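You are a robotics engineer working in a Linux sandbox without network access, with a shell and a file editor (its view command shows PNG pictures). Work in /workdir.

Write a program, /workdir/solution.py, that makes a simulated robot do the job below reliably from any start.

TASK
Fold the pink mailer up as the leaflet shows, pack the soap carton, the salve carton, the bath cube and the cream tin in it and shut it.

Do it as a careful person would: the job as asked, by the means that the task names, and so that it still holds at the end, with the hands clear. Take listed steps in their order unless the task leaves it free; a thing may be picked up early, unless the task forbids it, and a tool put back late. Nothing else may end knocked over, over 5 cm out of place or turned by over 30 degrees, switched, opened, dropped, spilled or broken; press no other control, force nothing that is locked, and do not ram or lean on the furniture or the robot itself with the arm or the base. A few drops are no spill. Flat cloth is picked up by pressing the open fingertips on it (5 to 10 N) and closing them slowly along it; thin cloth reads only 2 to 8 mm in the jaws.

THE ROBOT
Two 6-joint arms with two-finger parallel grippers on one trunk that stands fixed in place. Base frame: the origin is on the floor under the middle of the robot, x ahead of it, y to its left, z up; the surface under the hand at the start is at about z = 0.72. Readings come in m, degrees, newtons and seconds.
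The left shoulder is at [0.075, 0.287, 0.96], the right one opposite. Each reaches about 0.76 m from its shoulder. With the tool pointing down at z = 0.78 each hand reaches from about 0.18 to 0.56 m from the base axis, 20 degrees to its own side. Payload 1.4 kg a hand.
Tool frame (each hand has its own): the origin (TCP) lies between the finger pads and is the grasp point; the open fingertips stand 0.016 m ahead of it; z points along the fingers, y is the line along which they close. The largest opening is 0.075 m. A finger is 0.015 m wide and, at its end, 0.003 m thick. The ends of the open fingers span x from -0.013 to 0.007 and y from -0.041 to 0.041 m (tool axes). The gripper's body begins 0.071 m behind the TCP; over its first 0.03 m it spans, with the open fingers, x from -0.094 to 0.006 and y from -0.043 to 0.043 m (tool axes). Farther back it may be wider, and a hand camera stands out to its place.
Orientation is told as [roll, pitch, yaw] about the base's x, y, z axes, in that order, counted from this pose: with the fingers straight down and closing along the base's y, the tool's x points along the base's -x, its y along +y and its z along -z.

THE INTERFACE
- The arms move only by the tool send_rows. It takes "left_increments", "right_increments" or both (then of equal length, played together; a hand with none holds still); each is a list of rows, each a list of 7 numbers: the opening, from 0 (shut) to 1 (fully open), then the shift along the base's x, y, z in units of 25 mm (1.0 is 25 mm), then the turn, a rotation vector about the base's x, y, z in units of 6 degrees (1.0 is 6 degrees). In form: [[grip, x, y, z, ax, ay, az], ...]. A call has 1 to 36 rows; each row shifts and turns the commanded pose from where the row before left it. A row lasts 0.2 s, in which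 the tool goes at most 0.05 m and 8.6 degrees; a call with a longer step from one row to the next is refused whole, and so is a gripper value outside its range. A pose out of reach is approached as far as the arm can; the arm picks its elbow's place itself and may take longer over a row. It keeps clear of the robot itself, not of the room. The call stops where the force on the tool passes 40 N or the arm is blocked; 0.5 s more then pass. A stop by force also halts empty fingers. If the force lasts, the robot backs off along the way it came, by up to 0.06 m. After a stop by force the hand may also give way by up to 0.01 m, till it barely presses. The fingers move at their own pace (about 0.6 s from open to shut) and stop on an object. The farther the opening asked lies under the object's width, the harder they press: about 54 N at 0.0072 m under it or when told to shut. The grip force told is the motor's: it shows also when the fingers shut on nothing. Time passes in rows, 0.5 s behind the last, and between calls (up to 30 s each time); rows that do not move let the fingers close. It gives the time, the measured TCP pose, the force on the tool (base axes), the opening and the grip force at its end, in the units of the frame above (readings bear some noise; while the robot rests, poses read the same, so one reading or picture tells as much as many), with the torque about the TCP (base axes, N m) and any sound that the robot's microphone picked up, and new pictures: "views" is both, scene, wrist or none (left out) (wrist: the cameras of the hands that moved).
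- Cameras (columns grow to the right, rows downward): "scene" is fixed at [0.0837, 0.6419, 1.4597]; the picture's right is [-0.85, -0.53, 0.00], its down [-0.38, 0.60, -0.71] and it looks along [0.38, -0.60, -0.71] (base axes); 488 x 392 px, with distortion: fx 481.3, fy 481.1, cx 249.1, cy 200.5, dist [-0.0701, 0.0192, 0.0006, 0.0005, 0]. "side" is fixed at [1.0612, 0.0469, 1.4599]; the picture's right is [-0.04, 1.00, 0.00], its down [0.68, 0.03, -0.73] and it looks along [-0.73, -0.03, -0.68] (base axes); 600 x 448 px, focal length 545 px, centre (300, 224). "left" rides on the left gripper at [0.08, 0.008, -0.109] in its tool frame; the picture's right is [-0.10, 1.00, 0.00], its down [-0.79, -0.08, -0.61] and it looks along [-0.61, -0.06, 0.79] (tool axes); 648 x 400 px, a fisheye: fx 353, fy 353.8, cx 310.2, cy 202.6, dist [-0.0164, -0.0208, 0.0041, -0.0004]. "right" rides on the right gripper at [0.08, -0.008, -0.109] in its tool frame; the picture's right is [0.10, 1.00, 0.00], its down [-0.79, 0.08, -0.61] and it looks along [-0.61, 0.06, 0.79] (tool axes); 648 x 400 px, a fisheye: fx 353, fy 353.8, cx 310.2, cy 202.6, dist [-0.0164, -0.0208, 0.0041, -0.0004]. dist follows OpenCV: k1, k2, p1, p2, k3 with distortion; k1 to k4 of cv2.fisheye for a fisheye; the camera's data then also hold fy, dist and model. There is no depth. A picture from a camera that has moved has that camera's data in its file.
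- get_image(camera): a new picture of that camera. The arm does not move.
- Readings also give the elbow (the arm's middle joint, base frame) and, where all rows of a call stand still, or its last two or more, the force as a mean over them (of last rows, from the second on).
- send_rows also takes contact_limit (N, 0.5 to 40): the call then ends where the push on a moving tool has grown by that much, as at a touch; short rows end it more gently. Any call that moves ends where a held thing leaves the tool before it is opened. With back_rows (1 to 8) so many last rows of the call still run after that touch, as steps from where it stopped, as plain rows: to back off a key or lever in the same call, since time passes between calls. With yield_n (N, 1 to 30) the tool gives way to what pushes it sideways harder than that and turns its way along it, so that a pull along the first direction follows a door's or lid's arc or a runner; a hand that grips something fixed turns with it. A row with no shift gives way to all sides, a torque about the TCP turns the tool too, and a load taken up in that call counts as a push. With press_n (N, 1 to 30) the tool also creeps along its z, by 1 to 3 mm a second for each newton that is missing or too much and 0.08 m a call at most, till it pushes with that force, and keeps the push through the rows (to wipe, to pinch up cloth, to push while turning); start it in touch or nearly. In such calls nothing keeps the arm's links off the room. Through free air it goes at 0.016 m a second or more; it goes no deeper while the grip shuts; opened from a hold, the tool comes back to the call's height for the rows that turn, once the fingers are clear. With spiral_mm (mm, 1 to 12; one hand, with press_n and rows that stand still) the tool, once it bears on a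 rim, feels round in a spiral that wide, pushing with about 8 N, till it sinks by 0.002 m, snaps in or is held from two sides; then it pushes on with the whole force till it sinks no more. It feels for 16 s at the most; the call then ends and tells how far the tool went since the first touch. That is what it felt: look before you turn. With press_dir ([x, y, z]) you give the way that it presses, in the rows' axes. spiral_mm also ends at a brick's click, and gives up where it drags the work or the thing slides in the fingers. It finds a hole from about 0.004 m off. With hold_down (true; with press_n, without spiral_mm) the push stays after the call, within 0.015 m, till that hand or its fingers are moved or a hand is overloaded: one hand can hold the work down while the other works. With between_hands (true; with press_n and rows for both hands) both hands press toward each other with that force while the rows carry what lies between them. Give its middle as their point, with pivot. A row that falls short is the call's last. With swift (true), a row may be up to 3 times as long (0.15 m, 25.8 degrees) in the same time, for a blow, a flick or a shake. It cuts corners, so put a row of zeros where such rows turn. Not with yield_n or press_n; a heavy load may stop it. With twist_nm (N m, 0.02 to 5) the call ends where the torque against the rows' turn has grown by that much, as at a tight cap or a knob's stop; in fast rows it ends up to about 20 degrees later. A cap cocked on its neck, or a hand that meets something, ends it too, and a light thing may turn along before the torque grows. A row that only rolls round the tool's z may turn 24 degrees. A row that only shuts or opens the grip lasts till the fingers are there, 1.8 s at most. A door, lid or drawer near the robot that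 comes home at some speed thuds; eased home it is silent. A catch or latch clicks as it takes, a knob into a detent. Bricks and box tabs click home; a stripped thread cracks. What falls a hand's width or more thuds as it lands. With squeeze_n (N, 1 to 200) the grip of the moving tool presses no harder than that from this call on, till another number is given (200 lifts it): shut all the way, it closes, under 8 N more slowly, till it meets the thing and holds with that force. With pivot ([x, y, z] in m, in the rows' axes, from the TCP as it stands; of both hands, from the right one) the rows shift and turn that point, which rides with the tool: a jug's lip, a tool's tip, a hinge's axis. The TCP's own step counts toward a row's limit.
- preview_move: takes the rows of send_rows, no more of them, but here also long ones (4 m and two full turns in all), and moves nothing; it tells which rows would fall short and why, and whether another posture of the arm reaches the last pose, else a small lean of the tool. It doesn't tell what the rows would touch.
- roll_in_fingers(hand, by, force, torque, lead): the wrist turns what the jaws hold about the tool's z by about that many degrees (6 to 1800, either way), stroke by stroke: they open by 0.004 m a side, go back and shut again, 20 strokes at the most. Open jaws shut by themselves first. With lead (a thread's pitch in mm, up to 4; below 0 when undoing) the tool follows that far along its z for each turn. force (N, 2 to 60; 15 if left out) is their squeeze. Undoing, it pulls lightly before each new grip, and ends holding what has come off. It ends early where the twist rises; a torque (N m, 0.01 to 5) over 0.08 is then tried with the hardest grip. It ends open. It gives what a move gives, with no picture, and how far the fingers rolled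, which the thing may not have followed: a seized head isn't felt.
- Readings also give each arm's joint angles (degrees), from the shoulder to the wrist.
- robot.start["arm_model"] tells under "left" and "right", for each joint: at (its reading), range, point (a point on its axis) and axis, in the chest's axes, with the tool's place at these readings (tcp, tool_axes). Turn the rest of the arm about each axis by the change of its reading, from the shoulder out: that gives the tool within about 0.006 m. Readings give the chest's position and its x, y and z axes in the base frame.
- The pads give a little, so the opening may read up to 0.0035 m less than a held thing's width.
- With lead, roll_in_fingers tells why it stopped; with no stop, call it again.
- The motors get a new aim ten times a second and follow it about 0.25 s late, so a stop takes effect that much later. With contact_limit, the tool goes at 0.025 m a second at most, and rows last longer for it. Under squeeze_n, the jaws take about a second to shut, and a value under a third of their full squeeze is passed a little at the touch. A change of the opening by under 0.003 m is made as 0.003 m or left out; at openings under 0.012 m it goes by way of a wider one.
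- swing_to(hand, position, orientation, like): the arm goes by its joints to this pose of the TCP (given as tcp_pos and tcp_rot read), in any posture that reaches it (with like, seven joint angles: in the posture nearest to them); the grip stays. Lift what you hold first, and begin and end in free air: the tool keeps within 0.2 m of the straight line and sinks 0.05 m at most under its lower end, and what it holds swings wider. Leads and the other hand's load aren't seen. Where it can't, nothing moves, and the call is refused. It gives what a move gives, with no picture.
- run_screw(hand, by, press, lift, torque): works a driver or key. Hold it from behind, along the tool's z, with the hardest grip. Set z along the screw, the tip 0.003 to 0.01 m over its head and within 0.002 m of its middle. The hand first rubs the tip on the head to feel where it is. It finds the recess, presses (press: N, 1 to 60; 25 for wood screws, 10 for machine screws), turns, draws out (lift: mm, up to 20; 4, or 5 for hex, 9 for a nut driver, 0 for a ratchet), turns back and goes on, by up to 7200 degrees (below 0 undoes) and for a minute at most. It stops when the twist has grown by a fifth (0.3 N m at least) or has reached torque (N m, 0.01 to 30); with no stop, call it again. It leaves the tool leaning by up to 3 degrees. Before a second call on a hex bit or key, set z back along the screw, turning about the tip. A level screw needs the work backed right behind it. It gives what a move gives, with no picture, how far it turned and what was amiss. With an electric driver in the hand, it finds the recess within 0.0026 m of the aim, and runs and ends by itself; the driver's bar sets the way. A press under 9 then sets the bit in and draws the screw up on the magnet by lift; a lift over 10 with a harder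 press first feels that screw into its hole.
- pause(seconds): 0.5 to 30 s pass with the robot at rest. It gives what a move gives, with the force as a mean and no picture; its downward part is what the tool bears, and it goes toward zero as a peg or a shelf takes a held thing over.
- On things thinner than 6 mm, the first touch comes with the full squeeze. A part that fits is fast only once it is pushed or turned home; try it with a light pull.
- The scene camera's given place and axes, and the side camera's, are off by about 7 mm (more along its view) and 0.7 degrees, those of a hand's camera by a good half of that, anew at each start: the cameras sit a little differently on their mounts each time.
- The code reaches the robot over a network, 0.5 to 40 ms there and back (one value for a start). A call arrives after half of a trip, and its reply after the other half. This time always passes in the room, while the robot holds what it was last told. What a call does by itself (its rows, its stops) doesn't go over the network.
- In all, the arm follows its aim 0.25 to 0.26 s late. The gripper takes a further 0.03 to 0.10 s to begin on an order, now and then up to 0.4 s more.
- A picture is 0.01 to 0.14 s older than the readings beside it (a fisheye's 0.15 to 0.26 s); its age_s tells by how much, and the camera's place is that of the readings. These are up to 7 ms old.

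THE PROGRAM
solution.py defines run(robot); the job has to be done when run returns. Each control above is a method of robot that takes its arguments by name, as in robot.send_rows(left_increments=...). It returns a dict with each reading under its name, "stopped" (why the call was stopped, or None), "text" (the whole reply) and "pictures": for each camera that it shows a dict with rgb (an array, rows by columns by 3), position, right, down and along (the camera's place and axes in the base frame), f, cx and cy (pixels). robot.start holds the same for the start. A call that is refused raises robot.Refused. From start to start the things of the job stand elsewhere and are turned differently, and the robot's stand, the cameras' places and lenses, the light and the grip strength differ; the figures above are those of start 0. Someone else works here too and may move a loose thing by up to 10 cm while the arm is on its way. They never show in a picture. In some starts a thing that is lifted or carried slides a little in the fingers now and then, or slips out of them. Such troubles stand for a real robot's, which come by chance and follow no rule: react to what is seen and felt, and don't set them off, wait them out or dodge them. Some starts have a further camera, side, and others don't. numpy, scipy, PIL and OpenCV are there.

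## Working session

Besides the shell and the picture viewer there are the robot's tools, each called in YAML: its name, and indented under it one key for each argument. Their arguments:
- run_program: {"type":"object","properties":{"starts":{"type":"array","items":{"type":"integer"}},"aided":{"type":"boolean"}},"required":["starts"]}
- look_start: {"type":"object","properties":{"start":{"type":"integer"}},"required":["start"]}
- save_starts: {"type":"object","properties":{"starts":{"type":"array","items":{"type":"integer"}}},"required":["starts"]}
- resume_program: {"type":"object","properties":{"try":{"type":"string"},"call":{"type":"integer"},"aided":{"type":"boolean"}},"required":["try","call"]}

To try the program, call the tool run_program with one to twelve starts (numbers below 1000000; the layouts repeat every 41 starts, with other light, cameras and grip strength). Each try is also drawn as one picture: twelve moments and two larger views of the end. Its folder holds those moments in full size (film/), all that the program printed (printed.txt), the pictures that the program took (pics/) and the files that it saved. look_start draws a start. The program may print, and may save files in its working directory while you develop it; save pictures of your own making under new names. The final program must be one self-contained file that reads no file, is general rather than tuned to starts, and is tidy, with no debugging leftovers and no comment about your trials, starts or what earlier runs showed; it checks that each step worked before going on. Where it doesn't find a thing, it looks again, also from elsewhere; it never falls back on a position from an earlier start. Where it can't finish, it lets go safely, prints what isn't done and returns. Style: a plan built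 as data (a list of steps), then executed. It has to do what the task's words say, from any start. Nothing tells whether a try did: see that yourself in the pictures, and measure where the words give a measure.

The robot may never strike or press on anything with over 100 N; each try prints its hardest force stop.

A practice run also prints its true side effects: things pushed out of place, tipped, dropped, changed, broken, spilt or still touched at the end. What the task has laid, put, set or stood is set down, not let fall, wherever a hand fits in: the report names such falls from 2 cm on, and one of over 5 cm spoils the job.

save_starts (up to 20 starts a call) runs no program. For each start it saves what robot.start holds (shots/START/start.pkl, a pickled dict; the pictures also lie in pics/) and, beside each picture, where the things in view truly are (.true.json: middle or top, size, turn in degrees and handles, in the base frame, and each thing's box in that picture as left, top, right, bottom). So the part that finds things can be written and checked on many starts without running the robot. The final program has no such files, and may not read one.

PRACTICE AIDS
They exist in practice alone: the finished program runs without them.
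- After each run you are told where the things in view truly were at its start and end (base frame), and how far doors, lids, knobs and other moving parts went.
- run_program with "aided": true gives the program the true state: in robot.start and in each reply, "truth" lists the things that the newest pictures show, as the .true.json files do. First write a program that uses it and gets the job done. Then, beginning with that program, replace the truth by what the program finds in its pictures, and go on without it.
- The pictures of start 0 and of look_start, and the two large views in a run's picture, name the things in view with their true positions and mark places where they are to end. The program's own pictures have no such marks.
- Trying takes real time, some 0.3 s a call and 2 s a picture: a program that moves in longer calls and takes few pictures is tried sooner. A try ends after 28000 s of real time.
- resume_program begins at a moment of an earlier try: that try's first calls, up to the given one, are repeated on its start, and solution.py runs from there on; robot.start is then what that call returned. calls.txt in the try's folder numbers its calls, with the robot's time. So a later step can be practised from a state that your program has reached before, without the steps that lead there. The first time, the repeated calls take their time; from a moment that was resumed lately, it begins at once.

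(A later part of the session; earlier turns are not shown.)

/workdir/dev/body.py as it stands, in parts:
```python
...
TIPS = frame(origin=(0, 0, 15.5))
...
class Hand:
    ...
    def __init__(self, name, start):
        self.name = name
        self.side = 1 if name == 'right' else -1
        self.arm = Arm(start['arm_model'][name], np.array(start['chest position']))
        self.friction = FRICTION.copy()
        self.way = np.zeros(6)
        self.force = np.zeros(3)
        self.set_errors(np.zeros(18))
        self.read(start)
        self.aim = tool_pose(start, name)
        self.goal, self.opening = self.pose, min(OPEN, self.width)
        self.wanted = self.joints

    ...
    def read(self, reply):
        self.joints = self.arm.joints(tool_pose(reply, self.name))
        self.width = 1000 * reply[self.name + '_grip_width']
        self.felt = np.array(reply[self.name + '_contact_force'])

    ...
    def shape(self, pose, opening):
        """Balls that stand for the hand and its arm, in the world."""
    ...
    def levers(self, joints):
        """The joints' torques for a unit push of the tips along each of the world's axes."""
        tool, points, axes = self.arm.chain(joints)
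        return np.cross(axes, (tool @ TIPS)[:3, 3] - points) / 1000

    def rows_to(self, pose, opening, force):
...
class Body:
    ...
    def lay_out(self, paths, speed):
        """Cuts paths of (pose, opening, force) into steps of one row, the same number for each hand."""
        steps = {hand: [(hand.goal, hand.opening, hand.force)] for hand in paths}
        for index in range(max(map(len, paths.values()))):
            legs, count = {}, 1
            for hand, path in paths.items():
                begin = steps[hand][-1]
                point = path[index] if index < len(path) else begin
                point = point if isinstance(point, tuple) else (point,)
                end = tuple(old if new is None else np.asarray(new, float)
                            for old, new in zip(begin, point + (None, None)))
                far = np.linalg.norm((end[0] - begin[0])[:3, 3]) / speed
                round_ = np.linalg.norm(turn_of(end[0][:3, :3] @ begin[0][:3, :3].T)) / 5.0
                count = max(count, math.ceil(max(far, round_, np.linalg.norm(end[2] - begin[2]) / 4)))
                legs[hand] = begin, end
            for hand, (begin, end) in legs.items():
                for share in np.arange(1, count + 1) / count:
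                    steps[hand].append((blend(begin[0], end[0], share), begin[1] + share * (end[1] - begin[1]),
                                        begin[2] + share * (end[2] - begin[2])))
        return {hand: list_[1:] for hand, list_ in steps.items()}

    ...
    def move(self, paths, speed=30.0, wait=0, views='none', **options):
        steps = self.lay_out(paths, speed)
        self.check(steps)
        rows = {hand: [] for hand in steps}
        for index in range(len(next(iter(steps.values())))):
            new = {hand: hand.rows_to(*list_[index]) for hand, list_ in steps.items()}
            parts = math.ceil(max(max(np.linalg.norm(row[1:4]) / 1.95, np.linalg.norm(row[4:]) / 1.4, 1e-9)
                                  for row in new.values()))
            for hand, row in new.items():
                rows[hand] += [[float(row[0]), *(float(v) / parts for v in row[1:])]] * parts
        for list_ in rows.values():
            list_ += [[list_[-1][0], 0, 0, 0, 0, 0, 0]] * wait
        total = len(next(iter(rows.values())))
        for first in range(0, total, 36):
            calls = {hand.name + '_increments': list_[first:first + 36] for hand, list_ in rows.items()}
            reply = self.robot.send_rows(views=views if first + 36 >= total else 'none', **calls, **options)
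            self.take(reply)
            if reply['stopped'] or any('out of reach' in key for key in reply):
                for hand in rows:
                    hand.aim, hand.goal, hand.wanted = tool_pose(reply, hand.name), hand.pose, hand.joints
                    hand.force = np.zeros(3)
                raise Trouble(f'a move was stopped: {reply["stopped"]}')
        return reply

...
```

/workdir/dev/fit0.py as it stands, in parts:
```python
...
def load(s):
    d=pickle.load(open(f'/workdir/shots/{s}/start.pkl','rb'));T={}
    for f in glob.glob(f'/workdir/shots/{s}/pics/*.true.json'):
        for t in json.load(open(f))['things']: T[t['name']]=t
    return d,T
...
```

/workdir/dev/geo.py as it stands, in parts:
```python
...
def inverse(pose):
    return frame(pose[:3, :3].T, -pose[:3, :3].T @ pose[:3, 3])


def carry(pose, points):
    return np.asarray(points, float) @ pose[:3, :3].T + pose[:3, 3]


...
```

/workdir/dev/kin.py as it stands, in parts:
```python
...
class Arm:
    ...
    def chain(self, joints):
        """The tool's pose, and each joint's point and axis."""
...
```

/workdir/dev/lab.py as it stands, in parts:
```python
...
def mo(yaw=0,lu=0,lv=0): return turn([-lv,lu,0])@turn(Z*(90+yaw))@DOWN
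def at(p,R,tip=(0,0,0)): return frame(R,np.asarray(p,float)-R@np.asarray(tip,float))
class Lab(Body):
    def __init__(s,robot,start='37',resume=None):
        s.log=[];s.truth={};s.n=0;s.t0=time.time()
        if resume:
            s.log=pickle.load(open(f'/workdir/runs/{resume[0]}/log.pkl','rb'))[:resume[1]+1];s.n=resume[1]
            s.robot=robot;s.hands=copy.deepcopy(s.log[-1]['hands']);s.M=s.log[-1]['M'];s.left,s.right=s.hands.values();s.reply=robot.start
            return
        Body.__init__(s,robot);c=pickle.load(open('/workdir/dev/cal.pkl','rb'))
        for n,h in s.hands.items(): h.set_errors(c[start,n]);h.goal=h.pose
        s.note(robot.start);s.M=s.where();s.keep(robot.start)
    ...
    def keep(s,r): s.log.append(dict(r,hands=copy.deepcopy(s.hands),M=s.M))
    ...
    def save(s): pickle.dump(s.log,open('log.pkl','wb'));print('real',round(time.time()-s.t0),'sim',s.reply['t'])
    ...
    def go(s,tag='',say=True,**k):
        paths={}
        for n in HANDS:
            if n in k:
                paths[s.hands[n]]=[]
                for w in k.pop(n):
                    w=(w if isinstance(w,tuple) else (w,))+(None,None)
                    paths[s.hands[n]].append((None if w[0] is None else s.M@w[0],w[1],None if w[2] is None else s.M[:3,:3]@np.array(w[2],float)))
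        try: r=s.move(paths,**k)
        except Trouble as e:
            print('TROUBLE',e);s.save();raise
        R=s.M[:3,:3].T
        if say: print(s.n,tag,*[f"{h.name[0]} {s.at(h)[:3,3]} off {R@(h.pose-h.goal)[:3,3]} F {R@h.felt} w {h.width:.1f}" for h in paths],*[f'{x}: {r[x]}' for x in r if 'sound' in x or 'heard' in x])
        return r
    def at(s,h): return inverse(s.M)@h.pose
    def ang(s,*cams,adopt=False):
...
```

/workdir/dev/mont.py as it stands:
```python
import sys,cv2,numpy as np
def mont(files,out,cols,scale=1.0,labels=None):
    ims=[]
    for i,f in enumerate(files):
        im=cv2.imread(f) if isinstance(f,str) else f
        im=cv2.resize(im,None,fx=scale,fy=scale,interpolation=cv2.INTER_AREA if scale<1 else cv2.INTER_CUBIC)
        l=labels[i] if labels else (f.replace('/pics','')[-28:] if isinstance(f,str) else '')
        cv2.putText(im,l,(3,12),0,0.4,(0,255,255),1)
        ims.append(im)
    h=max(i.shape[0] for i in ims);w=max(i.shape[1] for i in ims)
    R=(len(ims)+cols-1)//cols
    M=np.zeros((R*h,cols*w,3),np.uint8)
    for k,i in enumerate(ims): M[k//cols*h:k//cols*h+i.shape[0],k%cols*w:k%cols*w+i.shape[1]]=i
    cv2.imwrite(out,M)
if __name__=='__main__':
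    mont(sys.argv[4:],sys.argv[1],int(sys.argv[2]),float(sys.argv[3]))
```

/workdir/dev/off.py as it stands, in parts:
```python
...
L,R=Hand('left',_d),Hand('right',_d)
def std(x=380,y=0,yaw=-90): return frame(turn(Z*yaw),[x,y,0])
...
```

```bash
cd /workdir; tail -3 runs/029_start37/calls.txt; cat > solution.py <<'E'
import sys; sys.path.insert(0,'/workdir/dev')
from lab import *
def run(robot):
    B=Lab(robot,resume=('029_start37',35));L,R=B.left,B.right
    O=mo(90,0,-7);w=30;tip=(0,w/2,0)
    HO=mo(0,-18,0)
    B.go(right=[(at([130,-116,130],O,tip),w)],left=[(at([-70,35,100],HO),0)],say=False)
    B.go('hold',left=[at([-15,38,20],HO),at([-15,38,3],HO),(None,None,[0,0,-24])],speed=15)
    e=-112;N=5;u=50
    f=lambda:print(B.n,carry(B.at(R),tip).round(1),R.felt,end=' ')
    def touch(O):
        B.go(right=[(None,None,[0,0,0]),at([u,e-7,12],O,tip),at([u,e-4,5],O,tip),(at([u,e-4,1],O,tip),None,[0,0,-3])],say=False,speed=12);f()
        B.go(right=[(at([u,e+2,1],O,tip),None,[0,N,-3]),(None,None,[0,N,-1.5])],say=False);f();print()
    touch(O)
    B.go(right=[(at([u,e+2,5],O,tip),None,[0,N,0])],say=False,speed=3);f();B.ang('right')
    B.go(right=[(None,None,[0,n,0]) for n in np.linspace(N,0,4)]+[at([u,e-7,5],O,tip)],say=False,speed=2);f();B.ang('right')
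    O=mo(90,0,-16);touch(O)
    def arc(a,r=58): return [u,-54-r*math.cos(math.radians(a)),1.5+r*math.sin(math.radians(a))]
    for a,r,n in ((10,56,N),(20,56,N),(35,56,3),(50,55,2)):
        B.go(right=[(at(arc(a,r),O,tip),None,[0,n,0])],say=False,speed=5);f();B.ang('right')
    B.save()
E
```

```text
33 42.3 s get_image
34 45.7 s send_rows
35 45.8 s get_image
```

resume_program:
  try: "029_start37"
  call: 35
  aided: true

```text
start 37: the program crashed; ended at 66 s after 14 calls; force stops 0; side effects: parcel is still touched; parcel front is still touched; picture: runs/030_start37/film.png
truly, at the start (base frame, m): pink mailer middle [0.366, -0.018, 0.721], turned -85.0 degrees; soap carton middle [0.311, 0.261, 0.73], turned -88.0 degrees; pink mailer inside top [0.37, -0.017, 0.723], turned -85.0 degrees; salve carton middle [0.319, -0.34, 0.73], turned -75.0 degrees; bath cube middle [0.396, 0.298, 0.731], turned -88.0 degrees; cream tin middle [0.391, -0.326, 0.729], turned -92.0 degrees; pink mailer left outer wall middle [0.354, 0.109, 0.721], turned to -0.0 degrees (shut 90.0, open 0.0); pink mailer left wall top middle [0.351, 0.141, 0.721], turned to 0.0 degrees (shut 90.0, open 0.0); pink mailer left front ear middle [0.274, 0.092, 0.721], turned to -0.0 degrees (shut 90.0, open 0.0); pink mailer right inner wall middle [0.384, -0.209, 0.721], turned to 0.0 degrees (shut 90.0, open 0.0); pink mailer right wall top middle [0.381, -0.177, 0.721], turned to 0.0 degrees (shut 90.0, open 0.0); pink mailer left inner wall middle [0.348, 0.173, 0.721], turned to 0.0 degrees (shut 90.0, open 0.0); pink mailer right front ear middle [0.296, -0.144, 0.721], turned to -0.0 degrees (shut 90.0, open 0.0); pink mailer right outer wall middle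 [0.378, -0.145, 0.721], turned to -0.0 degrees (shut 90.0, open 0.0); pink mailer left back ear middle [0.436, 0.108, 0.721], turned to 0.0 degrees (shut 90.0, open 0.0); pink mailer front wall middle [0.284, -0.026, 0.721], turned to 0.0 degrees (shut 90.0, open 0.0)
truly, at the end (base frame, m): pink mailer middle [0.402, 0.001, 0.722], turned -97.0 degrees; soap carton middle [0.311, 0.261, 0.73], turned -88.0 degrees; pink mailer inside top [0.406, 0.0, 0.723], turned -97.0 degrees; salve carton middle [0.319, -0.34, 0.73], turned -75.0 degrees; bath cube middle [0.396, 0.298, 0.731], turned -88.0 degrees; cream tin middle [0.391, -0.326, 0.729], turned -92.0 degrees; pink mailer back wall middle [0.485, -0.009, 0.721], turned to 0.5 degrees (shut 90.0, open 0.0); pink mailer front wall middle [0.321, 0.01, 0.728], turned to 11.5 degrees (shut 90.0, open 0.0); pink mailer right front ear middle [0.307, -0.107, 0.728], turned to 0.0 degrees (shut 90.0, open 0.0); pink mailer left back ear middle [0.497, 0.108, 0.722], turned to 1.1 degrees (shut 90.0, open 0.0); pink mailer left outer wall middle [0.417, 0.127, 0.722], turned to 0.7 degrees (shut 90.0, open 0.0); pink mailer right outer wall middle [0.387, -0.126, 0.724], turned to 4.3 degrees (shut 90.0, open 0.0); pink mailer lid middle [0.565, -0.019, 0.722], turned to -0.0 degrees (shut 90.0, open 0.0); pink mailer left wall top middle [0.421, 0.159, 0.723], turned to 0.8 degrees (shut 90.0, open 0.0); pink mailer left front ear middle [0.336, 0.128, 0.729], turned to 1.0 degrees (shut 90.0, open 0.0); pink mailer right back ear middle [0.469, -0.127, 0.722], turned to 0.0 degrees (shut 90.0, open 0.0)
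truly, parts that move: pink mailer left outer wall turns from 90 (shut) to 0 (open) degrees: -0 at the start, -0 to 0.8 on the way, 0.7 at the end; pink mailer left wall top turns from 90 (shut) to 0 (open) degrees: 0 at the start, 0 to 0.8 on the way, 0.8 at the end; pink mailer left front ear turns from 90 (shut) to 0 (open) degrees: -0 at the start, -0 to 1 on the way, 1 at the end; pink mailer right inner wall turns from 90 (shut) to 0 (open) degrees: 0 at the start, 0 to 21.1 on the way, 11.3 at the end; pink mailer right wall top turns from 90 (shut) to 0 (open) degrees: 0 at the start, 0 to 8.8 on the way, 1 at the end; pink mailer left inner wall turns from 90 (shut) to 0 (open) degrees: 0 at the start, 0 to 0.6 on the way, 0.6 at the end; pink mailer right front ear turns from 90 (shut) to 0 (open) degrees: -0 at the start, -0 to -0 on the way, 0 at the end; pink mailer right outer wall turns from 90 (shut) to 0 (open) degrees: -0 at the start, -0 to 12 on the way, 4.3 at the end
37 hold l [-19.8  32.6  -3.6] off [-4.8 -5.4 -6.6] F [-1.8  0.5 26.6] w 0.0
38 [  53.2 -118.8    0.9] [-0.7 -0.6  6.4] 39 [  51.3 -109.3    0.8] [-7.3 -2.   2.9] 
40 [  51.  -109.5    2.3] [-4.5  1.9 -2.1]     41 at [0. 0.] 0 z0.721 t0 {'front': 1.0, 'Lback ear': 1.1, 'Router': 4.3, 'Rwall top': 1.0, 'Lfront ear': 1.0}
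42 [  50.6 -119.3    4.3] [ 1.5  2.  -1.3]     43 at [0. 0.] 0 z0.721 t0 {'front': 1.4, 'Lback ear': 1.1, 'Router': 4.3, 'Lfront ear': 1.0}
44 [  50.3 -118.3    1.3] [-1.2 -1.9  8.5] 45 [  49.2 -109.6    1.6] [-6.7  0.   4.2] 
46 [  49.  -108.7    7.6] [-5.1  1.6 -2.7]     47 at [0. 0.] 0 z0.722 t0 {'front': 6.6, 'Lback ear': 1.1, 'Router': 4.3, 'Lfront ear': 1.0}
48 [  49.1 -107.6   14.2] [-5.3  0.6 -5.7]     49 at [0. 0.] 0 z0.722 t1 {'front': 11.5, 'Lback ear': 1.1, 'Router': 4.3, 'Lfront ear': 1.0}
TROUBLE the arms would meet
real 43 sim 66.4
Traceback (most recent call last):
  File "solution.py", line 20, in run
    B.go(right=[(at(arc(a,r),O,tip),None,[0,n,0])],say=False,speed=5);f();B.ang('right')
    ~~~~^^^^^^^^^^^^^^^^^^^^^^^^^^^^^^^^^^^^^^^^^^^^^^^^^^^^^^^^^^^^^
  File "/workdir/dev/lab.py", line 35, in go
    try: r=s.move(paths,**k)
           ~~~~~~^^^^^^^^^^^
  File "/workdir/dev/body.py", line 168, in move
    self.check(steps)
    ~~~~~~~~~~^^^^^^^
  File "/workdir/dev/body.py", line 164, in check
    raise Trouble('the arms would meet')
body.Trouble: the arms would meet
```

```bash
cd /workdir/dev; cat > /tmp/t.py <<'E'
from off import *
import itertools
def arc(a,r=58,u=45): return [u,-54-r*math.cos(math.radians(a)),1.5+r*math.sin(math.radians(a))]
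M=std(400);res=[]
P={}
for pu,plu,pw in itertools.product((75,),(0,10,20),(20,44)):
    P[pu,plu,pw]=np.concatenate([R.shape(M@at(arc(a,r,pu),mo(90,plu,lv),(0,pw/2,0)),pw) for a,r,lv in ((0,58,-7),(25,56,-20),(50,56,-20),(90,50,-20),(130,50,-20))])
for hy,hl,hv,hw in itertools.product((0,-20,-90),(-15,-25),(0,-8),(0,)):
  for k,p in P.items():
    for hu in range(30,-90,-10):
        h=L.shape(M@at([hu,8,3],mo(hy,hl,hv)),hw)
        if gap(h,p)>15: res.append((hu,hy,hl,hv,k));break
for r in sorted(res,reverse=True)[:14]: print(r)
E
python3 - < /tmp/t.py
```

```text
(0, 0, -25, 0, (75, 20, 44))
(0, 0, -25, 0, (75, 20, 20))
(0, 0, -25, -8, (75, 20, 44))
(0, 0, -25, -8, (75, 20, 20))
(0, -20, -25, 0, (75, 20, 44))
(0, -20, -25, 0, (75, 20, 20))
(0, -20, -25, -8, (75, 20, 20))
(-10, 0, -15, 0, (75, 20, 44))
(-10, 0, -15, 0, (75, 20, 20))
(-10, 0, -15, -8, (75, 20, 44))
(-10, 0, -15, -8, (75, 20, 20))
(-10, -20, -15, 0, (75, 20, 20))
(-20, 0, -25, 0, (75, 10, 44))
(-20, 0, -25, 0, (75, 10, 20))
```

```bash
cd /workdir; cat > solution.py <<'E'
import sys; sys.path.insert(0,'/workdir/dev')
from lab import *
def run(robot):
    B=Lab(robot,resume=('029_start37',35));L,R=B.left,B.right
    O=mo(90,12,-7);w=30;tip=(6,w/2,0)
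    HO=mo(0,-20,0)
    B.go(right=[(at([130,-116,130],O,tip),w)],left=[(at([-70,10,100],HO),0)],say=False)
    B.go('hold',left=[at([-25,10,20],HO),at([-25,10,3],HO),(None,None,[0,0,-22])],speed=15)
    e=-112;N=4;u=78
    f=lambda:print(B.n,carry(B.at(R),tip).round(1),R.felt,end=' ')
    def touch(O):
        B.go(right=[(None,None,[0,0,0]),at([u,e-7,12],O,tip),at([u,e-4,5],O,tip),(at([u,e-4,1],O,tip),None,[0,0,-3])],say=False,speed=12);f()
        B.go(right=[(at([u,e+2,1],O,tip),None,[0,N,-3]),(None,None,[0,N,-1.5])],say=False);f();print()
    touch(O)
    B.go(right=[(at([u,e+2,5],O,tip),None,[0,N,0])],say=False,speed=3);f()
    B.go(right=[(None,None,[0,n,0]) for n in np.linspace(N,0,4)]+[at([u,e-7,5],O,tip)],say=False,speed=2);f();B.ang('right')
    O=mo(90,12,-18);touch(O);N=5
    def arc(a,r=58): return [u,-54-r*math.cos(math.radians(a)),1.5+r*math.sin(math.radians(a))]
    for a,r,n,z in ((10,56,N,3),(20,56,N,3),(35,56,4,2),(50,55,4,2),(65,50,4,1),(90,47,5,0),(110,47,5,-2),(130,47,4,-3)):
        B.go(right=[(at(arc(a,r),O,tip),None,[0,n,z])],say=False,speed=5);f();B.ang('right')
    B.go(right=[(at(arc(100,50),O,tip),None,[0,0,0]),at(arc(50,62),O,tip)],say=False,speed=6);B.ang('right')
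    robot.pause(seconds=20);B.n+=1;B.keep(B.reply);B.ang('right')
    B.save()
E
```

```text
(no output)
```

resume_program:
  try: "029_start37"
  call: 35
  aided: true

```text
start 37: the program ran to its end; ended at 98 s after 29 calls; force stops 0; side effects: parcel is still touched; picture: runs/031_start37/film.png
truly, at the start (base frame, m): pink mailer middle [0.366, -0.018, 0.721], turned -85.0 degrees; soap carton middle [0.311, 0.261, 0.73], turned -88.0 degrees; pink mailer inside top [0.37, -0.017, 0.723], turned -85.0 degrees; salve carton middle [0.319, -0.34, 0.73], turned -75.0 degrees; bath cube middle [0.396, 0.298, 0.731], turned -88.0 degrees; cream tin middle [0.391, -0.326, 0.729], turned -92.0 degrees; pink mailer left outer wall middle [0.354, 0.109, 0.721], turned to -0.0 degrees (shut 90.0, open 0.0); pink mailer left wall top middle [0.351, 0.141, 0.721], turned to 0.0 degrees (shut 90.0, open 0.0); pink mailer left front ear middle [0.274, 0.092, 0.721], turned to -0.0 degrees (shut 90.0, open 0.0); pink mailer right inner wall middle [0.384, -0.209, 0.721], turned to 0.0 degrees (shut 90.0, open 0.0); pink mailer right wall top middle [0.381, -0.177, 0.721], turned to 0.0 degrees (shut 90.0, open 0.0); pink mailer left inner wall middle [0.348, 0.173, 0.721], turned to 0.0 degrees (shut 90.0, open 0.0); pink mailer right front ear middle [0.296, -0.144, 0.721], turned to -0.0 degrees (shut 90.0, open 0.0); pink mailer right outer wall middle [0.378, -0.145, 0.721], turned to -0.0 degrees (shut 90.0, open 0.0); pink mailer left back ear middle [0.436, 0.108, 0.721], turned to 0.0 degrees (shut 90.0, open 0.0); pink mailer front wall middle [0.284, -0.026, 0.721], turned to 0.0 degrees (shut 90.0, open 0.0)
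truly, at the end (base frame, m): pink mailer middle [0.403, 0.001, 0.721], turned -96.0 degrees; soap carton middle [0.311, 0.261, 0.73], turned -88.0 degrees; pink mailer inside top [0.407, 0.0, 0.723], turned -96.0 degrees; salve carton middle [0.319, -0.34, 0.73], turned -75.0 degrees; bath cube middle [0.396, 0.298, 0.731], turned -88.0 degrees; cream tin middle [0.391, -0.326, 0.729], turned -92.0 degrees; pink mailer right front ear middle [0.309, -0.108, 0.722], turned to 0.0 degrees (shut 90.0, open 0.0); pink mailer back wall middle [0.486, -0.009, 0.722], turned to 0.0 degrees (shut 90.0, open 0.0); pink mailer left outer wall middle [0.417, 0.127, 0.722], turned to 0.5 degrees (shut 90.0, open 0.0); pink mailer front wall middle [0.321, 0.01, 0.722], turned to 0.3 degrees (shut 90.0, open 0.0); pink mailer left back ear middle [0.498, 0.109, 0.722], turned to 1.1 degrees (shut 90.0, open 0.0); pink mailer right outer wall middle [0.389, -0.126, 0.724], turned to 4.3 degrees (shut 90.0, open 0.0); pink mailer left front ear middle [0.335, 0.128, 0.722], turned to 1.0 degrees (shut 90.0, open 0.0); pink mailer left wall top middle [0.421, 0.16, 0.722], turned to 0.8 degrees (shut 90.0, open 0.0); pink mailer right wall top middle [0.385, -0.158, 0.726], turned to 0.9 degrees (shut 90.0, open 0.0); pink mailer right inner wall middle [0.382, -0.188, 0.735], turned to 11.3 degrees (shut 90.0, open 0.0)
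truly, parts that move: pink mailer left outer wall turns from 90 (shut) to 0 (open) degrees: -0 at the start, -0 to 0.8 on the way, 0.5 at the end; pink mailer left wall top turns from 90 (shut) to 0 (open) degrees: 0 at the start, 0 to 0.8 on the way, 0.8 at the end; pink mailer left front ear turns from 90 (shut) to 0 (open) degrees: -0 at the start, -0 to 1 on the way, 1 at the end; pink mailer right inner wall turns from 90 (shut) to 0 (open) degrees: 0 at the start, 0 to 21.1 on the way, 11.3 at the end; pink mailer right wall top turns from 90 (shut) to 0 (open) degrees: 0 at the start, 0 to 8.8 on the way, 0.9 at the end; pink mailer left inner wall turns from 90 (shut) to 0 (open) degrees: 0 at the start, 0 to 0.6 on the way, 0.6 at the end; pink mailer right front ear turns from 90 (shut) to 0 (open) degrees: -0 at the start, -0 to -0 on the way, 0 at the end; pink mailer right outer wall turns from 90 (shut) to 0 (open) degrees: -0 at the start, -0 to 12 on the way, 4.3 at the end
37 hold l [-28.7   7.5  -1.9] off [-3.7 -2.5 -4.9] F [-1.3  1.7 24. ] w 0.0
38 [  81.4 -119.5    1.1] [0.  1.3 8.8] 39 [  80.5 -109.5    0.9] [-5.8 -2.1  4.8] 
40 [  80.1 -109.4    3.4] [-2.8  1.4 -2.2] 41 [  78.3 -119.3    3.9] [ 0.3 -0.9 -0.4]     42 at [0. 0.] 0 z0.721 t0 {'front': 1.4, 'Lback ear': 1.1, 'Router': 4.3, 'Lfront ear': 1.0, 'Rwall top': 1.0, 'Rinner': 11.3}
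43 [  78.8 -117.9    1.6] [-3.8 -1.2 11.8] 44 [  77.7 -108.6    2.1] [-7.  -2.   4.5] 
45 [ 62.5 -77.9  28.5] [ 1.3  1.5 -1.3]     46 at [-0.1  1. ] 1 z0.721 t0 {'Router': 4.3, 'Lback ear': 1.1, 'Lfront ear': 1.0, 'Rinner': 11.3}
47 [ 61.7 -73.4  38. ] [ 0.1  0.  -1.3]     48 at [-0.1  1. ] 1 z0.721 t0 {'Router': 4.3, 'Lback ear': 1.1, 'Lfront ear': 1.0, 'Rinner': 11.3}
49 [ 67.8 -73.3  46.9] [-0.6  0.3 -1.6]     50 at [-0.1  1. ] 1 z0.721 t0 {'Lback ear': 1.1, 'Router': 4.3, 'Lfront ear': 1.0, 'Rinner': 11.3}
51 [ 68.2 -62.   57.2] [-1.3  0.2 -2. ]     52 at [-0.1  1. ] 1 z0.721 t0 {'Lback ear': 1.1, 'Router': 4.3, 'Lfront ear': 1.0, 'Rinner': 11.3}
53 [ 71.7 -50.5  56.7] [-2.2 -2.  -0.2]     54 at [-0.1  1. ] 1 z0.721 t0 {'Router': 4.3, 'Lback ear': 1.1, 'Lfront ear': 1.0, 'Rinner': 11.3}
55 [ 71.8 -25.5  58.9] [-3.7 -1.6  0.2]     56 at [-0.1  1. ] 1 z0.721 t0 {'Router': 4.3, 'Lback ear': 1.1, 'Lfront ear': 1.0}
57 [ 75.1 -13.1  51.7] [-2.3 -1.4  0.9]     58 at [-0.1  1. ] 1 z0.721 t0 {'Router': 4.3, 'Lback ear': 1.1, 'Lfront ear': 1.0}
59 [78.1 -6.9 37.6] [-2.2 -1.2  1.1]     60 at [-0.1  1. ] 1 z0.721 t0 {'Router': 4.3, 'Lback ear': 1.1, 'Rinner': 11.3, 'Lfront ear': 1.0}
    62 at [-0.1  1. ] 1 z0.721 t0 {'Lback ear': 1.1, 'Router': 4.3, 'Lfront ear': 1.0, 'Rinner': 11.3}
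    64 at [-0.1  1. ] 1 z0.721 t0 {'Lback ear': 1.1, 'Router': 4.3, 'Lfront ear': 1.0, 'Rinner': 11.3}
real 109 sim 77.3
```

```bash
cd /workdir; python3 - <<'E'
import re
s=open('dev/body.py').read()
s=s.replace('''        """The joints' torques for a unit push of the tips along each of the world's axes."""
        tool, points, axes = self.arm.chain(joints)
        return np.cross(axes, (tool @ TIPS)[:3, 3] - points) / 1000
''','''        """The joints' torques for a unit push of the tips along, and a unit twist about, each of the world's axes."""
        tool, points, axes = self.arm.chain(joints)
        return np.c_[np.cross(axes, (tool @ TIPS)[:3, 3] - points) / 1000, axes]
''')
s=s.replace("self.force = np.zeros(3)","self.force = np.zeros(6)").replace("hand.force = np.zeros(3)","hand.force = np.zeros(6)")
s=s.replace("np.linalg.norm(end[2] - begin[2]) / 4","np.linalg.norm((end[2] - begin[2]) * [1, 1, 1, 5, 5, 5]) / 4")
open('dev/body.py','w').write(s)
s=open('dev/lab.py').read()
s=s.replace("None if w[2] is None else s.M[:3,:3]@np.array(w[2],float))","None if w[2] is None else (np.r_[w[2],0,0,0][:6].reshape(2,3)@s.M[:3,:3].T).ravel())")
s=s.replace("s.left,s.right=s.hands.values();s.reply=robot.start","s.left,s.right=s.hands.values();s.reply=robot.start\n            for h in s.hands.values(): h.force=np.r_[h.force,0,0,0][:6]")
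s=s.replace("class Lab","def push(F,R,tip): return np.r_[F,np.cross(R@np.asarray(tip,float),F)/1000]\nclass Lab")
open('dev/lab.py','w').write(s)
E
cat > solution.py <<'E'
import sys; sys.path.insert(0,'/workdir/dev')
from lab import *
def run(robot):
    B=Lab(robot,resume=('029_start37',35));L,R=B.left,B.right
    w=72;u=50;e=-112;F=30
    I=lambda w:(0,-w/2,0);U=lambda w:(0,w/2,0)
    O=mo(90,0,-2.4)
    f=lambda:print(B.n,'in',carry(B.at(R),I(R.width)).round(1),'out',carry(B.at(R),U(R.width)).round(1),R.felt,'w',round(R.width,1),B.reply['right_grasp_force'],end=' ')
    p=np.array([u,e-5+w,3])
    B.go(right=[(at(p+[40,0,100],O,I(w)),w)],left=[at([-200,0,130],mo(-90,-14))],say=False)
    B.go(right=[at(p+[0,0,15],O,I(w)),at(p,O,I(w)),(None,None,push([0,0,-F],O,I(w))+push([0,0,-3],O,U(w)))],speed=12,say=False,wait=1);f();print()
    w=67
    B.go(right=[(at(p,O,I(w)),w-6,push([0,0,-F],O,I(w))+push([0,0,-2],O,U(w)))],say=False,wait=5,squeeze_n=12);f();print()
    for a,lift in ((3,2),(8,4.5),(14,4.5),(20,4.5),(26,4.5)):
        O=mo(90,0,a)
        B.go(right=[(at(p,O,I(w)),None,push([0,0,-F],O,I(w))+push([0,0,lift],O,U(w)))],say=False);f();B.ang('right')
    B.go(right=[(None,75),(at(p+[0,-5,0],O,I(w)),None,[0,0,0]),at(p+[0,-10,70],mo(90,0,0),I(w))],say=False,squeeze_n=200);B.ang('right')
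    B.save()
E
```

```text
(no output)
```

resume_program:
  try: "029_start37"
  call: 35
  aided: true

```text
start 37: the program ran to its end; ended at 65 s after 15 calls; force stops 0; side effects: none; picture: runs/032_start37/film.png
truly, at the start (base frame, m): pink mailer middle [0.366, -0.018, 0.721], turned -85.0 degrees; soap carton middle [0.311, 0.261, 0.73], turned -88.0 degrees; pink mailer inside top [0.37, -0.017, 0.723], turned -85.0 degrees; salve carton middle [0.319, -0.34, 0.73], turned -75.0 degrees; bath cube middle [0.396, 0.298, 0.731], turned -88.0 degrees; cream tin middle [0.391, -0.326, 0.729], turned -92.0 degrees; pink mailer left outer wall middle [0.354, 0.109, 0.721], turned to -0.0 degrees (shut 90.0, open 0.0); pink mailer left wall top middle [0.351, 0.141, 0.721], turned to 0.0 degrees (shut 90.0, open 0.0); pink mailer left front ear middle [0.274, 0.092, 0.721], turned to -0.0 degrees (shut 90.0, open 0.0); pink mailer right inner wall middle [0.384, -0.209, 0.721], turned to 0.0 degrees (shut 90.0, open 0.0); pink mailer right wall top middle [0.381, -0.177, 0.721], turned to 0.0 degrees (shut 90.0, open 0.0); pink mailer left inner wall middle [0.348, 0.173, 0.721], turned to 0.0 degrees (shut 90.0, open 0.0); pink mailer right front ear middle [0.296, -0.144, 0.721], turned to -0.0 degrees (shut 90.0, open 0.0); pink mailer right outer wall middle [0.378, -0.145, 0.721], turned to -0.0 degrees (shut 90.0, open 0.0); pink mailer left back ear middle [0.436, 0.108, 0.721], turned to 0.0 degrees (shut 90.0, open 0.0); pink mailer front wall middle [0.284, -0.026, 0.721], turned to 0.0 degrees (shut 90.0, open 0.0)
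truly, at the end (base frame, m): pink mailer middle [0.401, 0.001, 0.722], turned -97.0 degrees; soap carton middle [0.311, 0.261, 0.73], turned -88.0 degrees; pink mailer inside top [0.405, 0.0, 0.723], turned -97.0 degrees; salve carton middle [0.319, -0.34, 0.73], turned -75.0 degrees; bath cube middle [0.396, 0.298, 0.731], turned -88.0 degrees; cream tin middle [0.391, -0.326, 0.729], turned -92.0 degrees; pink mailer front wall middle [0.32, 0.011, 0.727], turned to 11.2 degrees (shut 90.0, open 0.0); pink mailer right front ear middle [0.306, -0.107, 0.727], turned to 0.0 degrees (shut 90.0, open 0.0); pink mailer left inner wall middle [0.425, 0.191, 0.723], turned to 0.6 degrees (shut 90.0, open 0.0); pink mailer right outer wall middle [0.386, -0.126, 0.724], turned to 4.3 degrees (shut 90.0, open 0.0); pink mailer left wall top middle [0.421, 0.159, 0.722], turned to 0.8 degrees (shut 90.0, open 0.0); pink mailer right wall top middle [0.382, -0.158, 0.726], turned to 1.0 degrees (shut 90.0, open 0.0); pink mailer left outer wall middle [0.417, 0.127, 0.722], turned to 0.6 degrees (shut 90.0, open 0.0); pink mailer right inner wall middle [0.378, -0.188, 0.735], turned to 11.3 degrees (shut 90.0, open 0.0); pink mailer left front ear middle [0.335, 0.128, 0.727], turned to 1.0 degrees (shut 90.0, open 0.0); pink mailer left back ear middle [0.497, 0.108, 0.722], turned to 1.1 degrees (shut 90.0, open 0.0)
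truly, parts that move: pink mailer left outer wall turns from 90 (shut) to 0 (open) degrees: -0 at the start, -0 to 0.8 on the way, 0.6 at the end; pink mailer left wall top turns from 90 (shut) to 0 (open) degrees: 0 at the start, 0 to 0.8 on the way, 0.8 at the end; pink mailer left front ear turns from 90 (shut) to 0 (open) degrees: -0 at the start, -0 to 1 on the way, 1 at the end; pink mailer right inner wall turns from 90 (shut) to 0 (open) degrees: 0 at the start, 0 to 21.1 on the way, 11.3 at the end; pink mailer right wall top turns from 90 (shut) to 0 (open) degrees: 0 at the start, 0 to 8.8 on the way, 1 at the end; pink mailer left inner wall turns from 90 (shut) to 0 (open) degrees: 0 at the start, 0 to 0.6 on the way, 0.6 at the end; pink mailer right front ear turns from 90 (shut) to 0 (open) degrees: -0 at the start, -0 to -0 on the way, 0 at the end; pink mailer right outer wall turns from 90 (shut) to 0 (open) degrees: -0 at the start, -0 to 12 on the way, 4.3 at the end
37 in [ 54.9 -49.4  -3.4] out [  55.2 -121.3   -4.3] [ 1.7 -2.  35.3] w 71.9 0.1 
38 in [ 55.2 -49.4  -3.4] out [  55.4 -118.    -4.1] [-1.2 -0.6 32.1] w 68.6 7.8 
39 in [ 52.6 -46.3  -0.2] out [  52.7 -114.7    3.2] [-4.  -0.6 29. ] w 68.5 7.1     40 at [ 0.1 -1. ] 0 z0.721 t0 {'front': 4.8, 'Router': 4.3, 'Rwall top': 1.0, 'Rinner': 11.3, 'Lfront ear': 1.0}
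41 in [ 51.1 -45.3   1.7] out [  51.2 -112.8   10.9] [-0.8  0.5 27.2] w 68.1 13.7     42 at [ 0.1 -1. ] 0 z0.721 t0 {'front': 11.0, 'Router': 4.3, 'Rwall top': 1.0, 'Rinner': 11.3, 'Lfront ear': 1.0}
43 in [ 50.6 -44.7   1.7] out [  50.6 -110.4   17.5] [-2.8 -0.6 27.3] w 67.6 11.2     44 at [ 0.1 -1. ] 0 z0.721 t0 {'front': 18.0, 'Router': 4.3, 'Rwall top': 1.0, 'Rinner': 11.3, 'Lfront ear': 1.0}
45 in [ 50.  -44.3   2.1] out [  50.1 -107.5   24.4] [-3.2 -0.8 27.3] w 67.0 8.3     46 at [ 0.1 -1. ] 0 z0.721 t0 {'front': 25.4, 'Router': 4.3, 'Rwall top': 1.0, 'Rinner': 11.3}
47 in [ 49.5 -43.7   1.9] out [  49.7 -103.2   30.5] [-2.6  0.1 28.6] w 66.0 12.2     48 at [ 0.1 -1. ] 0 z0.721 t0 {'front': 32.8, 'Router': 4.3, 'Rwall top': 1.0, 'Rinner': 11.3}
    50 at [ 0.1 -1. ] 0 z0.722 t0 {'front': 11.2, 'Router': 4.3, 'Rwall top': 1.0, 'Rinner': 11.3, 'Lfront ear': 1.0, 'Lback ear': 1.1}
real 39 sim 65.4
```

```bash
cd /workdir; cat > solution.py <<'E'
import sys; sys.path.insert(0,'/workdir/dev')
from lab import *
def run(robot):
    B=Lab(robot,resume=('032_start37',50));L,R=B.left,B.right
    O=mo(90,12,-22);w=24;tip=(0,w/2,0)
    HO=mo(0,-20,0);u=76;e=-112
    B.go(right=[(at([u+20,-125,60],O,tip),w)],say=False)
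    B.go(left=[(at([-70,10,100],HO),0)],say=False)
    B.go('hold',left=[at([-25,10,20],HO),at([-25,10,3],HO),(None,None,[0,0,-22])],speed=15)
    f=lambda:print(B.n,carry(B.at(R),tip).round(1),R.felt,end=' ')
    B.go(right=[at([u,e-12,20],O,tip),at([u,e-8,4],O,tip),(at([u,e+4,4],O,tip),None,[0,2,0])],say=False,speed=8);f();print()
    def arc(a,r=58): return [u,-54-r*math.cos(math.radians(a)),1.5+r*math.sin(math.radians(a))]
    def F(a,n=5): return [0,n*math.sin(math.radians(a)),n*math.cos(math.radians(a))]
    for a,r,force in ((25,54,[0,4,3]),(45,52,[0,4.5,3]),(65,48,F(65)),(90,46,F(90)),(110,46,F(110)),(130,46,F(130))):
        B.go(right=[(at(arc(a,r),O,tip),None,force)],say=False,speed=5);f();B.ang('right')
    B.go(left=[(None,None,[0,0,0]),at([-35,25,15],HO),at([-120,25,110],HO)],say=False)
    for a,r in ((145,46),(160,46),(172,46)):
        B.go(right=[(at(arc(a,r),O,tip),None,F(a+10,6))],say=False,speed=5);f();B.ang('right')
    B.go(right=[(None,None,[0,0,-12])],say=False,speed=5);f();B.ang('right')
    B.go(right=[(at(arc(150,48),O,tip),None,[0,0,0]),at(arc(110,50),O,tip),at(arc(70,64),O,tip)],say=False,speed=6);B.ang('right')
    robot.pause(seconds=20);B.n+=1;B.keep(B.reply);B.ang('right')
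    B.save()
E
```

```text
(no output)
```

resume_program:
  try: "032_start37"
  call: 50
  aided: true

```text
start 37: the program crashed; ended at 78 s after 4 calls; force stops 1, the hardest at 40 N; side effects: parcel is still touched; picture: runs/033_start37/film.png
truly, at the start (base frame, m): pink mailer middle [0.366, -0.018, 0.721], turned -85.0 degrees; soap carton middle [0.311, 0.261, 0.73], turned -88.0 degrees; pink mailer inside top [0.37, -0.017, 0.723], turned -85.0 degrees; salve carton middle [0.319, -0.34, 0.73], turned -75.0 degrees; bath cube middle [0.396, 0.298, 0.731], turned -88.0 degrees; cream tin middle [0.391, -0.326, 0.729], turned -92.0 degrees; pink mailer left outer wall middle [0.354, 0.109, 0.721], turned to -0.0 degrees (shut 90.0, open 0.0); pink mailer left wall top middle [0.351, 0.141, 0.721], turned to 0.0 degrees (shut 90.0, open 0.0); pink mailer left front ear middle [0.274, 0.092, 0.721], turned to -0.0 degrees (shut 90.0, open 0.0); pink mailer right inner wall middle [0.384, -0.209, 0.721], turned to 0.0 degrees (shut 90.0, open 0.0); pink mailer right wall top middle [0.381, -0.177, 0.721], turned to 0.0 degrees (shut 90.0, open 0.0); pink mailer left inner wall middle [0.348, 0.173, 0.721], turned to 0.0 degrees (shut 90.0, open 0.0); pink mailer right front ear middle [0.296, -0.144, 0.721], turned to -0.0 degrees (shut 90.0, open 0.0); pink mailer right outer wall middle [0.378, -0.145, 0.721], turned to -0.0 degrees (shut 90.0, open 0.0); pink mailer left back ear middle [0.436, 0.108, 0.721], turned to 0.0 degrees (shut 90.0, open 0.0); pink mailer front wall middle [0.284, -0.026, 0.721], turned to 0.0 degrees (shut 90.0, open 0.0)
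truly, at the end (base frame, m): pink mailer middle [0.401, 0.0, 0.722], turned -97.0 degrees; soap carton middle [0.311, 0.261, 0.73], turned -88.0 degrees; pink mailer inside top [0.405, 0.0, 0.723], turned -97.0 degrees; salve carton middle [0.319, -0.34, 0.73], turned -75.0 degrees; bath cube middle [0.396, 0.298, 0.731], turned -88.0 degrees; cream tin middle [0.391, -0.326, 0.729], turned -92.0 degrees; pink mailer right front ear middle [0.306, -0.108, 0.726], turned to 0.0 degrees (shut 90.0, open 0.0); pink mailer front wall middle [0.319, 0.01, 0.726], turned to 9.0 degrees (shut 90.0, open 0.0); pink mailer back wall middle [0.484, -0.01, 0.721], turned to 0.0 degrees (shut 90.0, open 0.0); pink mailer left outer wall middle [0.417, 0.127, 0.722], turned to 0.6 degrees (shut 90.0, open 0.0); pink mailer left back ear middle [0.497, 0.108, 0.722], turned to 1.1 degrees (shut 90.0, open 0.0); pink mailer right outer wall middle [0.386, -0.126, 0.724], turned to 4.3 degrees (shut 90.0, open 0.0); pink mailer left front ear middle [0.335, 0.128, 0.726], turned to 1.0 degrees (shut 90.0, open 0.0); pink mailer left wall top middle [0.421, 0.159, 0.722], turned to 0.8 degrees (shut 90.0, open 0.0); pink mailer right wall top middle [0.382, -0.158, 0.726], turned to 1.0 degrees (shut 90.0, open 0.0); pink mailer right inner wall middle [0.378, -0.189, 0.735], turned to 11.3 degrees (shut 90.0, open 0.0)
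truly, parts that move: pink mailer left outer wall turns from 90 (shut) to 0 (open) degrees: -0 at the start, -0 to 0.8 on the way, 0.6 at the end; pink mailer left wall top turns from 90 (shut) to 0 (open) degrees: 0 at the start, 0 to 0.8 on the way, 0.8 at the end; pink mailer left front ear turns from 90 (shut) to 0 (open) degrees: -0 at the start, -0 to 1 on the way, 1 at the end; pink mailer right inner wall turns from 90 (shut) to 0 (open) degrees: 0 at the start, 0 to 21.1 on the way, 11.3 at the end; pink mailer right wall top turns from 90 (shut) to 0 (open) degrees: 0 at the start, 0 to 8.8 on the way, 1 at the end; pink mailer left inner wall turns from 90 (shut) to 0 (open) degrees: 0 at the start, 0 to 0.6 on the way, 0.6 at the end; pink mailer right front ear turns from 90 (shut) to 0 (open) degrees: -0 at the start, -0 to -0 on the way, 0 at the end; pink mailer right outer wall turns from 90 (shut) to 0 (open) degrees: -0 at the start, -0 to 12 on the way, 4.3 at the end
53 hold l [-28.8   7.8  -2. ] off [-3.8 -2.2 -5. ] F [-0.2  0.7 23.2] w 0.0
TROUBLE a move was stopped: stopped in row 11 (right hand): the force on the tool passed its limit at 40 N (the readings are from after the stop); the commanded pose is now the measured one
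real 17 sim 78.2
Traceback (most recent call last):
  File "solution.py", line 11, in run
    B.go(right=[at([u,e-12,20],O,tip),at([u,e-8,4],O,tip),(at([u,e+4,4],O,tip),None,[0,2,0])],say=False,speed=8);f();print()
    ~~~~^^^^^^^^^^^^^^^^^^^^^^^^^^^^^^^^^^^^^^^^^^^^^^^^^^^^^^^^^^^^^^^^^^^^^^^^^^^^^^^^^^^^^^^^^^^^^^^^^^^^^^^^
  File "/workdir/dev/lab.py", line 37, in go
    try: r=s.move(paths,**k)
           ~~~~~~^^^^^^^^^^^
  File "/workdir/dev/body.py", line 187, in move
    raise Trouble(f'a move was stopped: {reply["stopped"]}')
body.Trouble: a move was stopped: stopped in row 11 (right hand): the force on the tool passed its limit at 40 N (the readings are from after the stop); the commanded pose is now the measured one
```

```bash
cd /workdir/dev; cat > /tmp/t.py <<'E'
from off import *
l=pickle.load(open('/workdir/runs/033_start37/log.pkl','rb'))
for r in l[-4:]:
    h=r['hands']['right'];print(r['t'],(inverse(r['M'])@h.pose)[:3,3],(inverse(r['M'])@h.goal)[:3,3],h.joints,h.felt,h.width)
print(l[-1]['text'][:900])
E
python3 - < /tmp/t.py; ls ../runs/033_start37/film | tail -3
```

```text
67.3 [  95.6 -113.5   65.3] [  96.5 -113.9   64.5] [ 55.1  15.9 136.1   9.8 102.9 -30.8] [ 1.6  2.  -0.8] 24.2
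71.7 [  96.4 -114.3   65.2] [  96.5 -113.9   64.5] [ 55.2  15.8 136.3   9.8 102.9 -30.8] [ 1.   0.8 -0.5] 24.2
75.2 [  96.5 -114.4   65.2] [  96.5 -113.9   64.5] [ 55.2  15.8 136.3   9.8 103.  -30.8] [ 1.3  1.6 -0.4] 24.2
78.2 [  78.4 -104.6    7.9] [ 76.5 -96.9   8.5] [ 54.9  31.1 132.1  -0.4 102.3 -31.7] [-0.7  0.2  1.1] 24.2
t: 78.2
left_tcp_pos: [0.4114, 0.0318, 0.742]
left_tcp_rot: [-21.8, 1.9, -6.7]
left_contact_force: [0.1, 0.0, -0.4]
left_wrist_torque: [-0.04, 0.07, 0.05]
left_grip_width: 0.0
left_grasp_force: 39.0
left_joint angles: [27.6, 56.4, 0.0, 80.5, 36.7, 69.0, 22.4]
left_elbow: [0.2729, 0.1891, 1.1059]
right_tcp_pos: [0.2898, -0.0736, 0.7366]
right_tcp_rot: [-19.4, -8.3, 86.2]
right_contact_force: [-0.7, 0.2, 1.1]
right_wrist_torque: [-0.05, 0.02, -0.02]
right_grip_width: 0.0242
right_grasp_force: 0.2
right_joint angles: [55.0, 31.1, 0.0, 132.1, -0.4, 102.3, -31.7]
right_elbow: [0.1499, -0.1721, 1.1858]
right joints allow a turn about the tool's z of: [50.0, -80.0]
chest position: [-0.0, -0.0, 0.9599]
chest axes: [[1.0, 0.0, 0.0], [0.0, 1.0, 0.0], [0.0, 0.0, 1.0]]
stops so far: 1, the hardest at 40 N
stopped in row 11 (right hand): the force on the tool passed its limit at 40 N (the readings ar
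09_75s.png
10_75s.png
11_78s.png
```

View /workdir/runs/033_start37/film.png

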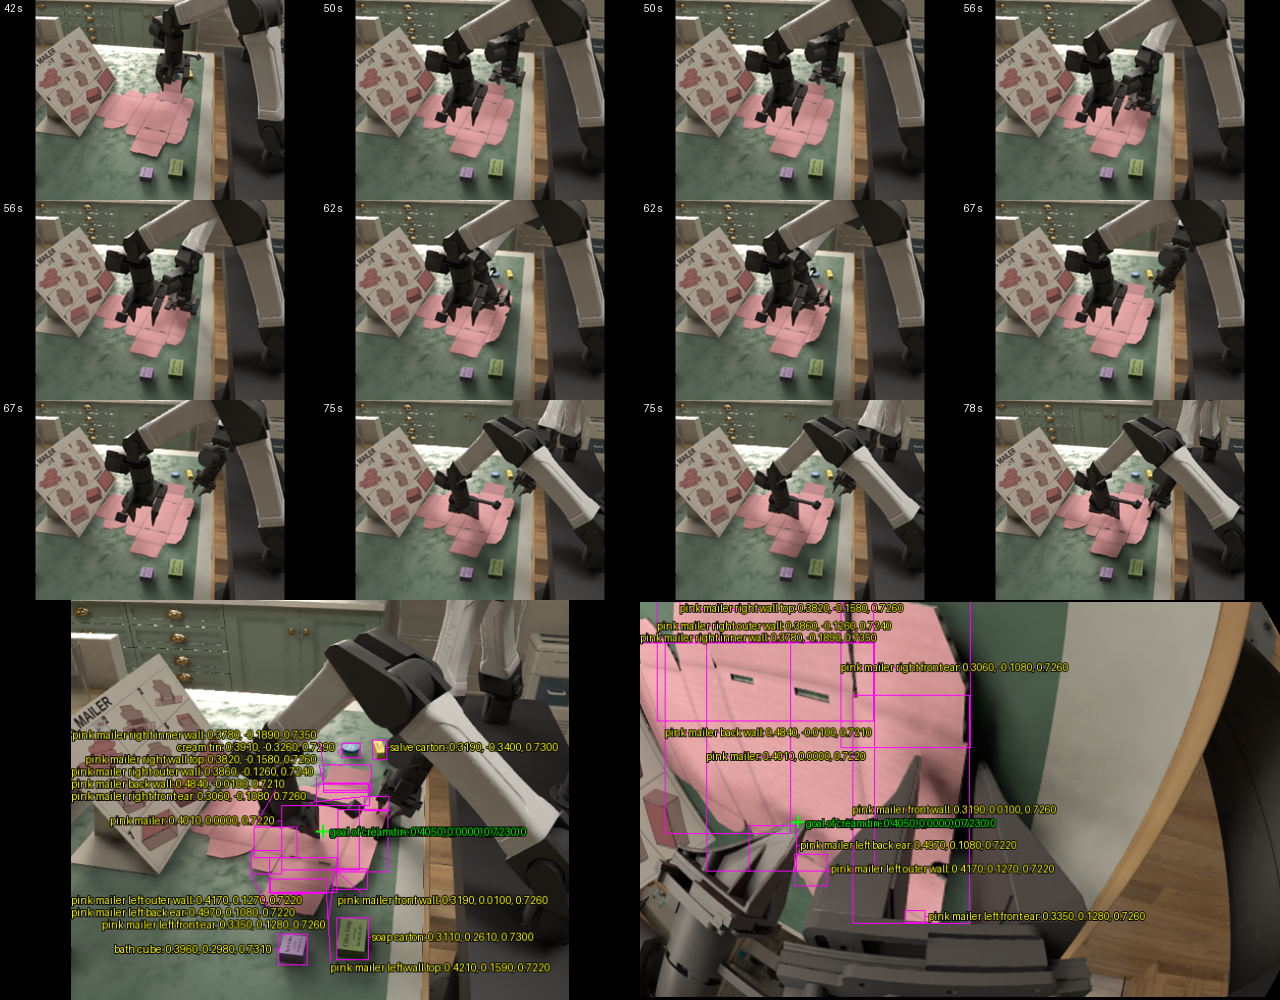

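```bash
cd /workdir/dev; cat > /tmp/t.py <<'E'
from off import *
l=pickle.load(open('/workdir/runs/033_start37/log.pkl','rb'))
print(l[-1]['text'][880:])
r=l[-2];M=r['M'];hl,hr=r['hands'].values()
O=mo(90,12,-22);w=24;tip=(0,w/2,0)
for p in ([76,-124,20],[76,-120,4],[76,-108,4]):
    T=M@at(p,O,tip);s=hr.shape(T,w);print(gap(s,hl.shape(hl.goal,0)),(s[:,2]-s[:,3]).min(),(s[:,0]-s[:,3])[:-20].min(),carry(inverse(M)@T,(0,-w/2,0)),s[-3:])
E
python3 - < /tmp/t.py; python3 mont.py /tmp/a.png 2 1.3 ../runs/033_start37/film/10_75s.png ../runs/033_start37/film/11_78s.png
```

```text
0 N (the readings are from after the stop); the commanded pose is now the measured one
62.82763261088793 17.85343043384775 180.3173291866615 [  76.9 -101.7   28.9] [[198.  -68.7 267.2  45. ]
 [245.9   4.2 221.3  37. ]
 [205.3 -57.6 232.7  36. ]]
64.62377329158885 1.8534304338477519 184.2875137932268 [ 76.9 -97.7  12.9] [[201.6 -69.2 251.2  45. ]
 [250.4   3.3 205.5  37. ]
 [209.1 -58.1 216.6  36. ]]
63.78820690845227 1.8534304338477519 196.19806761292264 [ 76.9 -85.7  12.9] [[212.5 -70.5 250.9  45. ]
 [264.    0.5 206.   37. ]
 [220.5 -59.5 216.5  36. ]]
```

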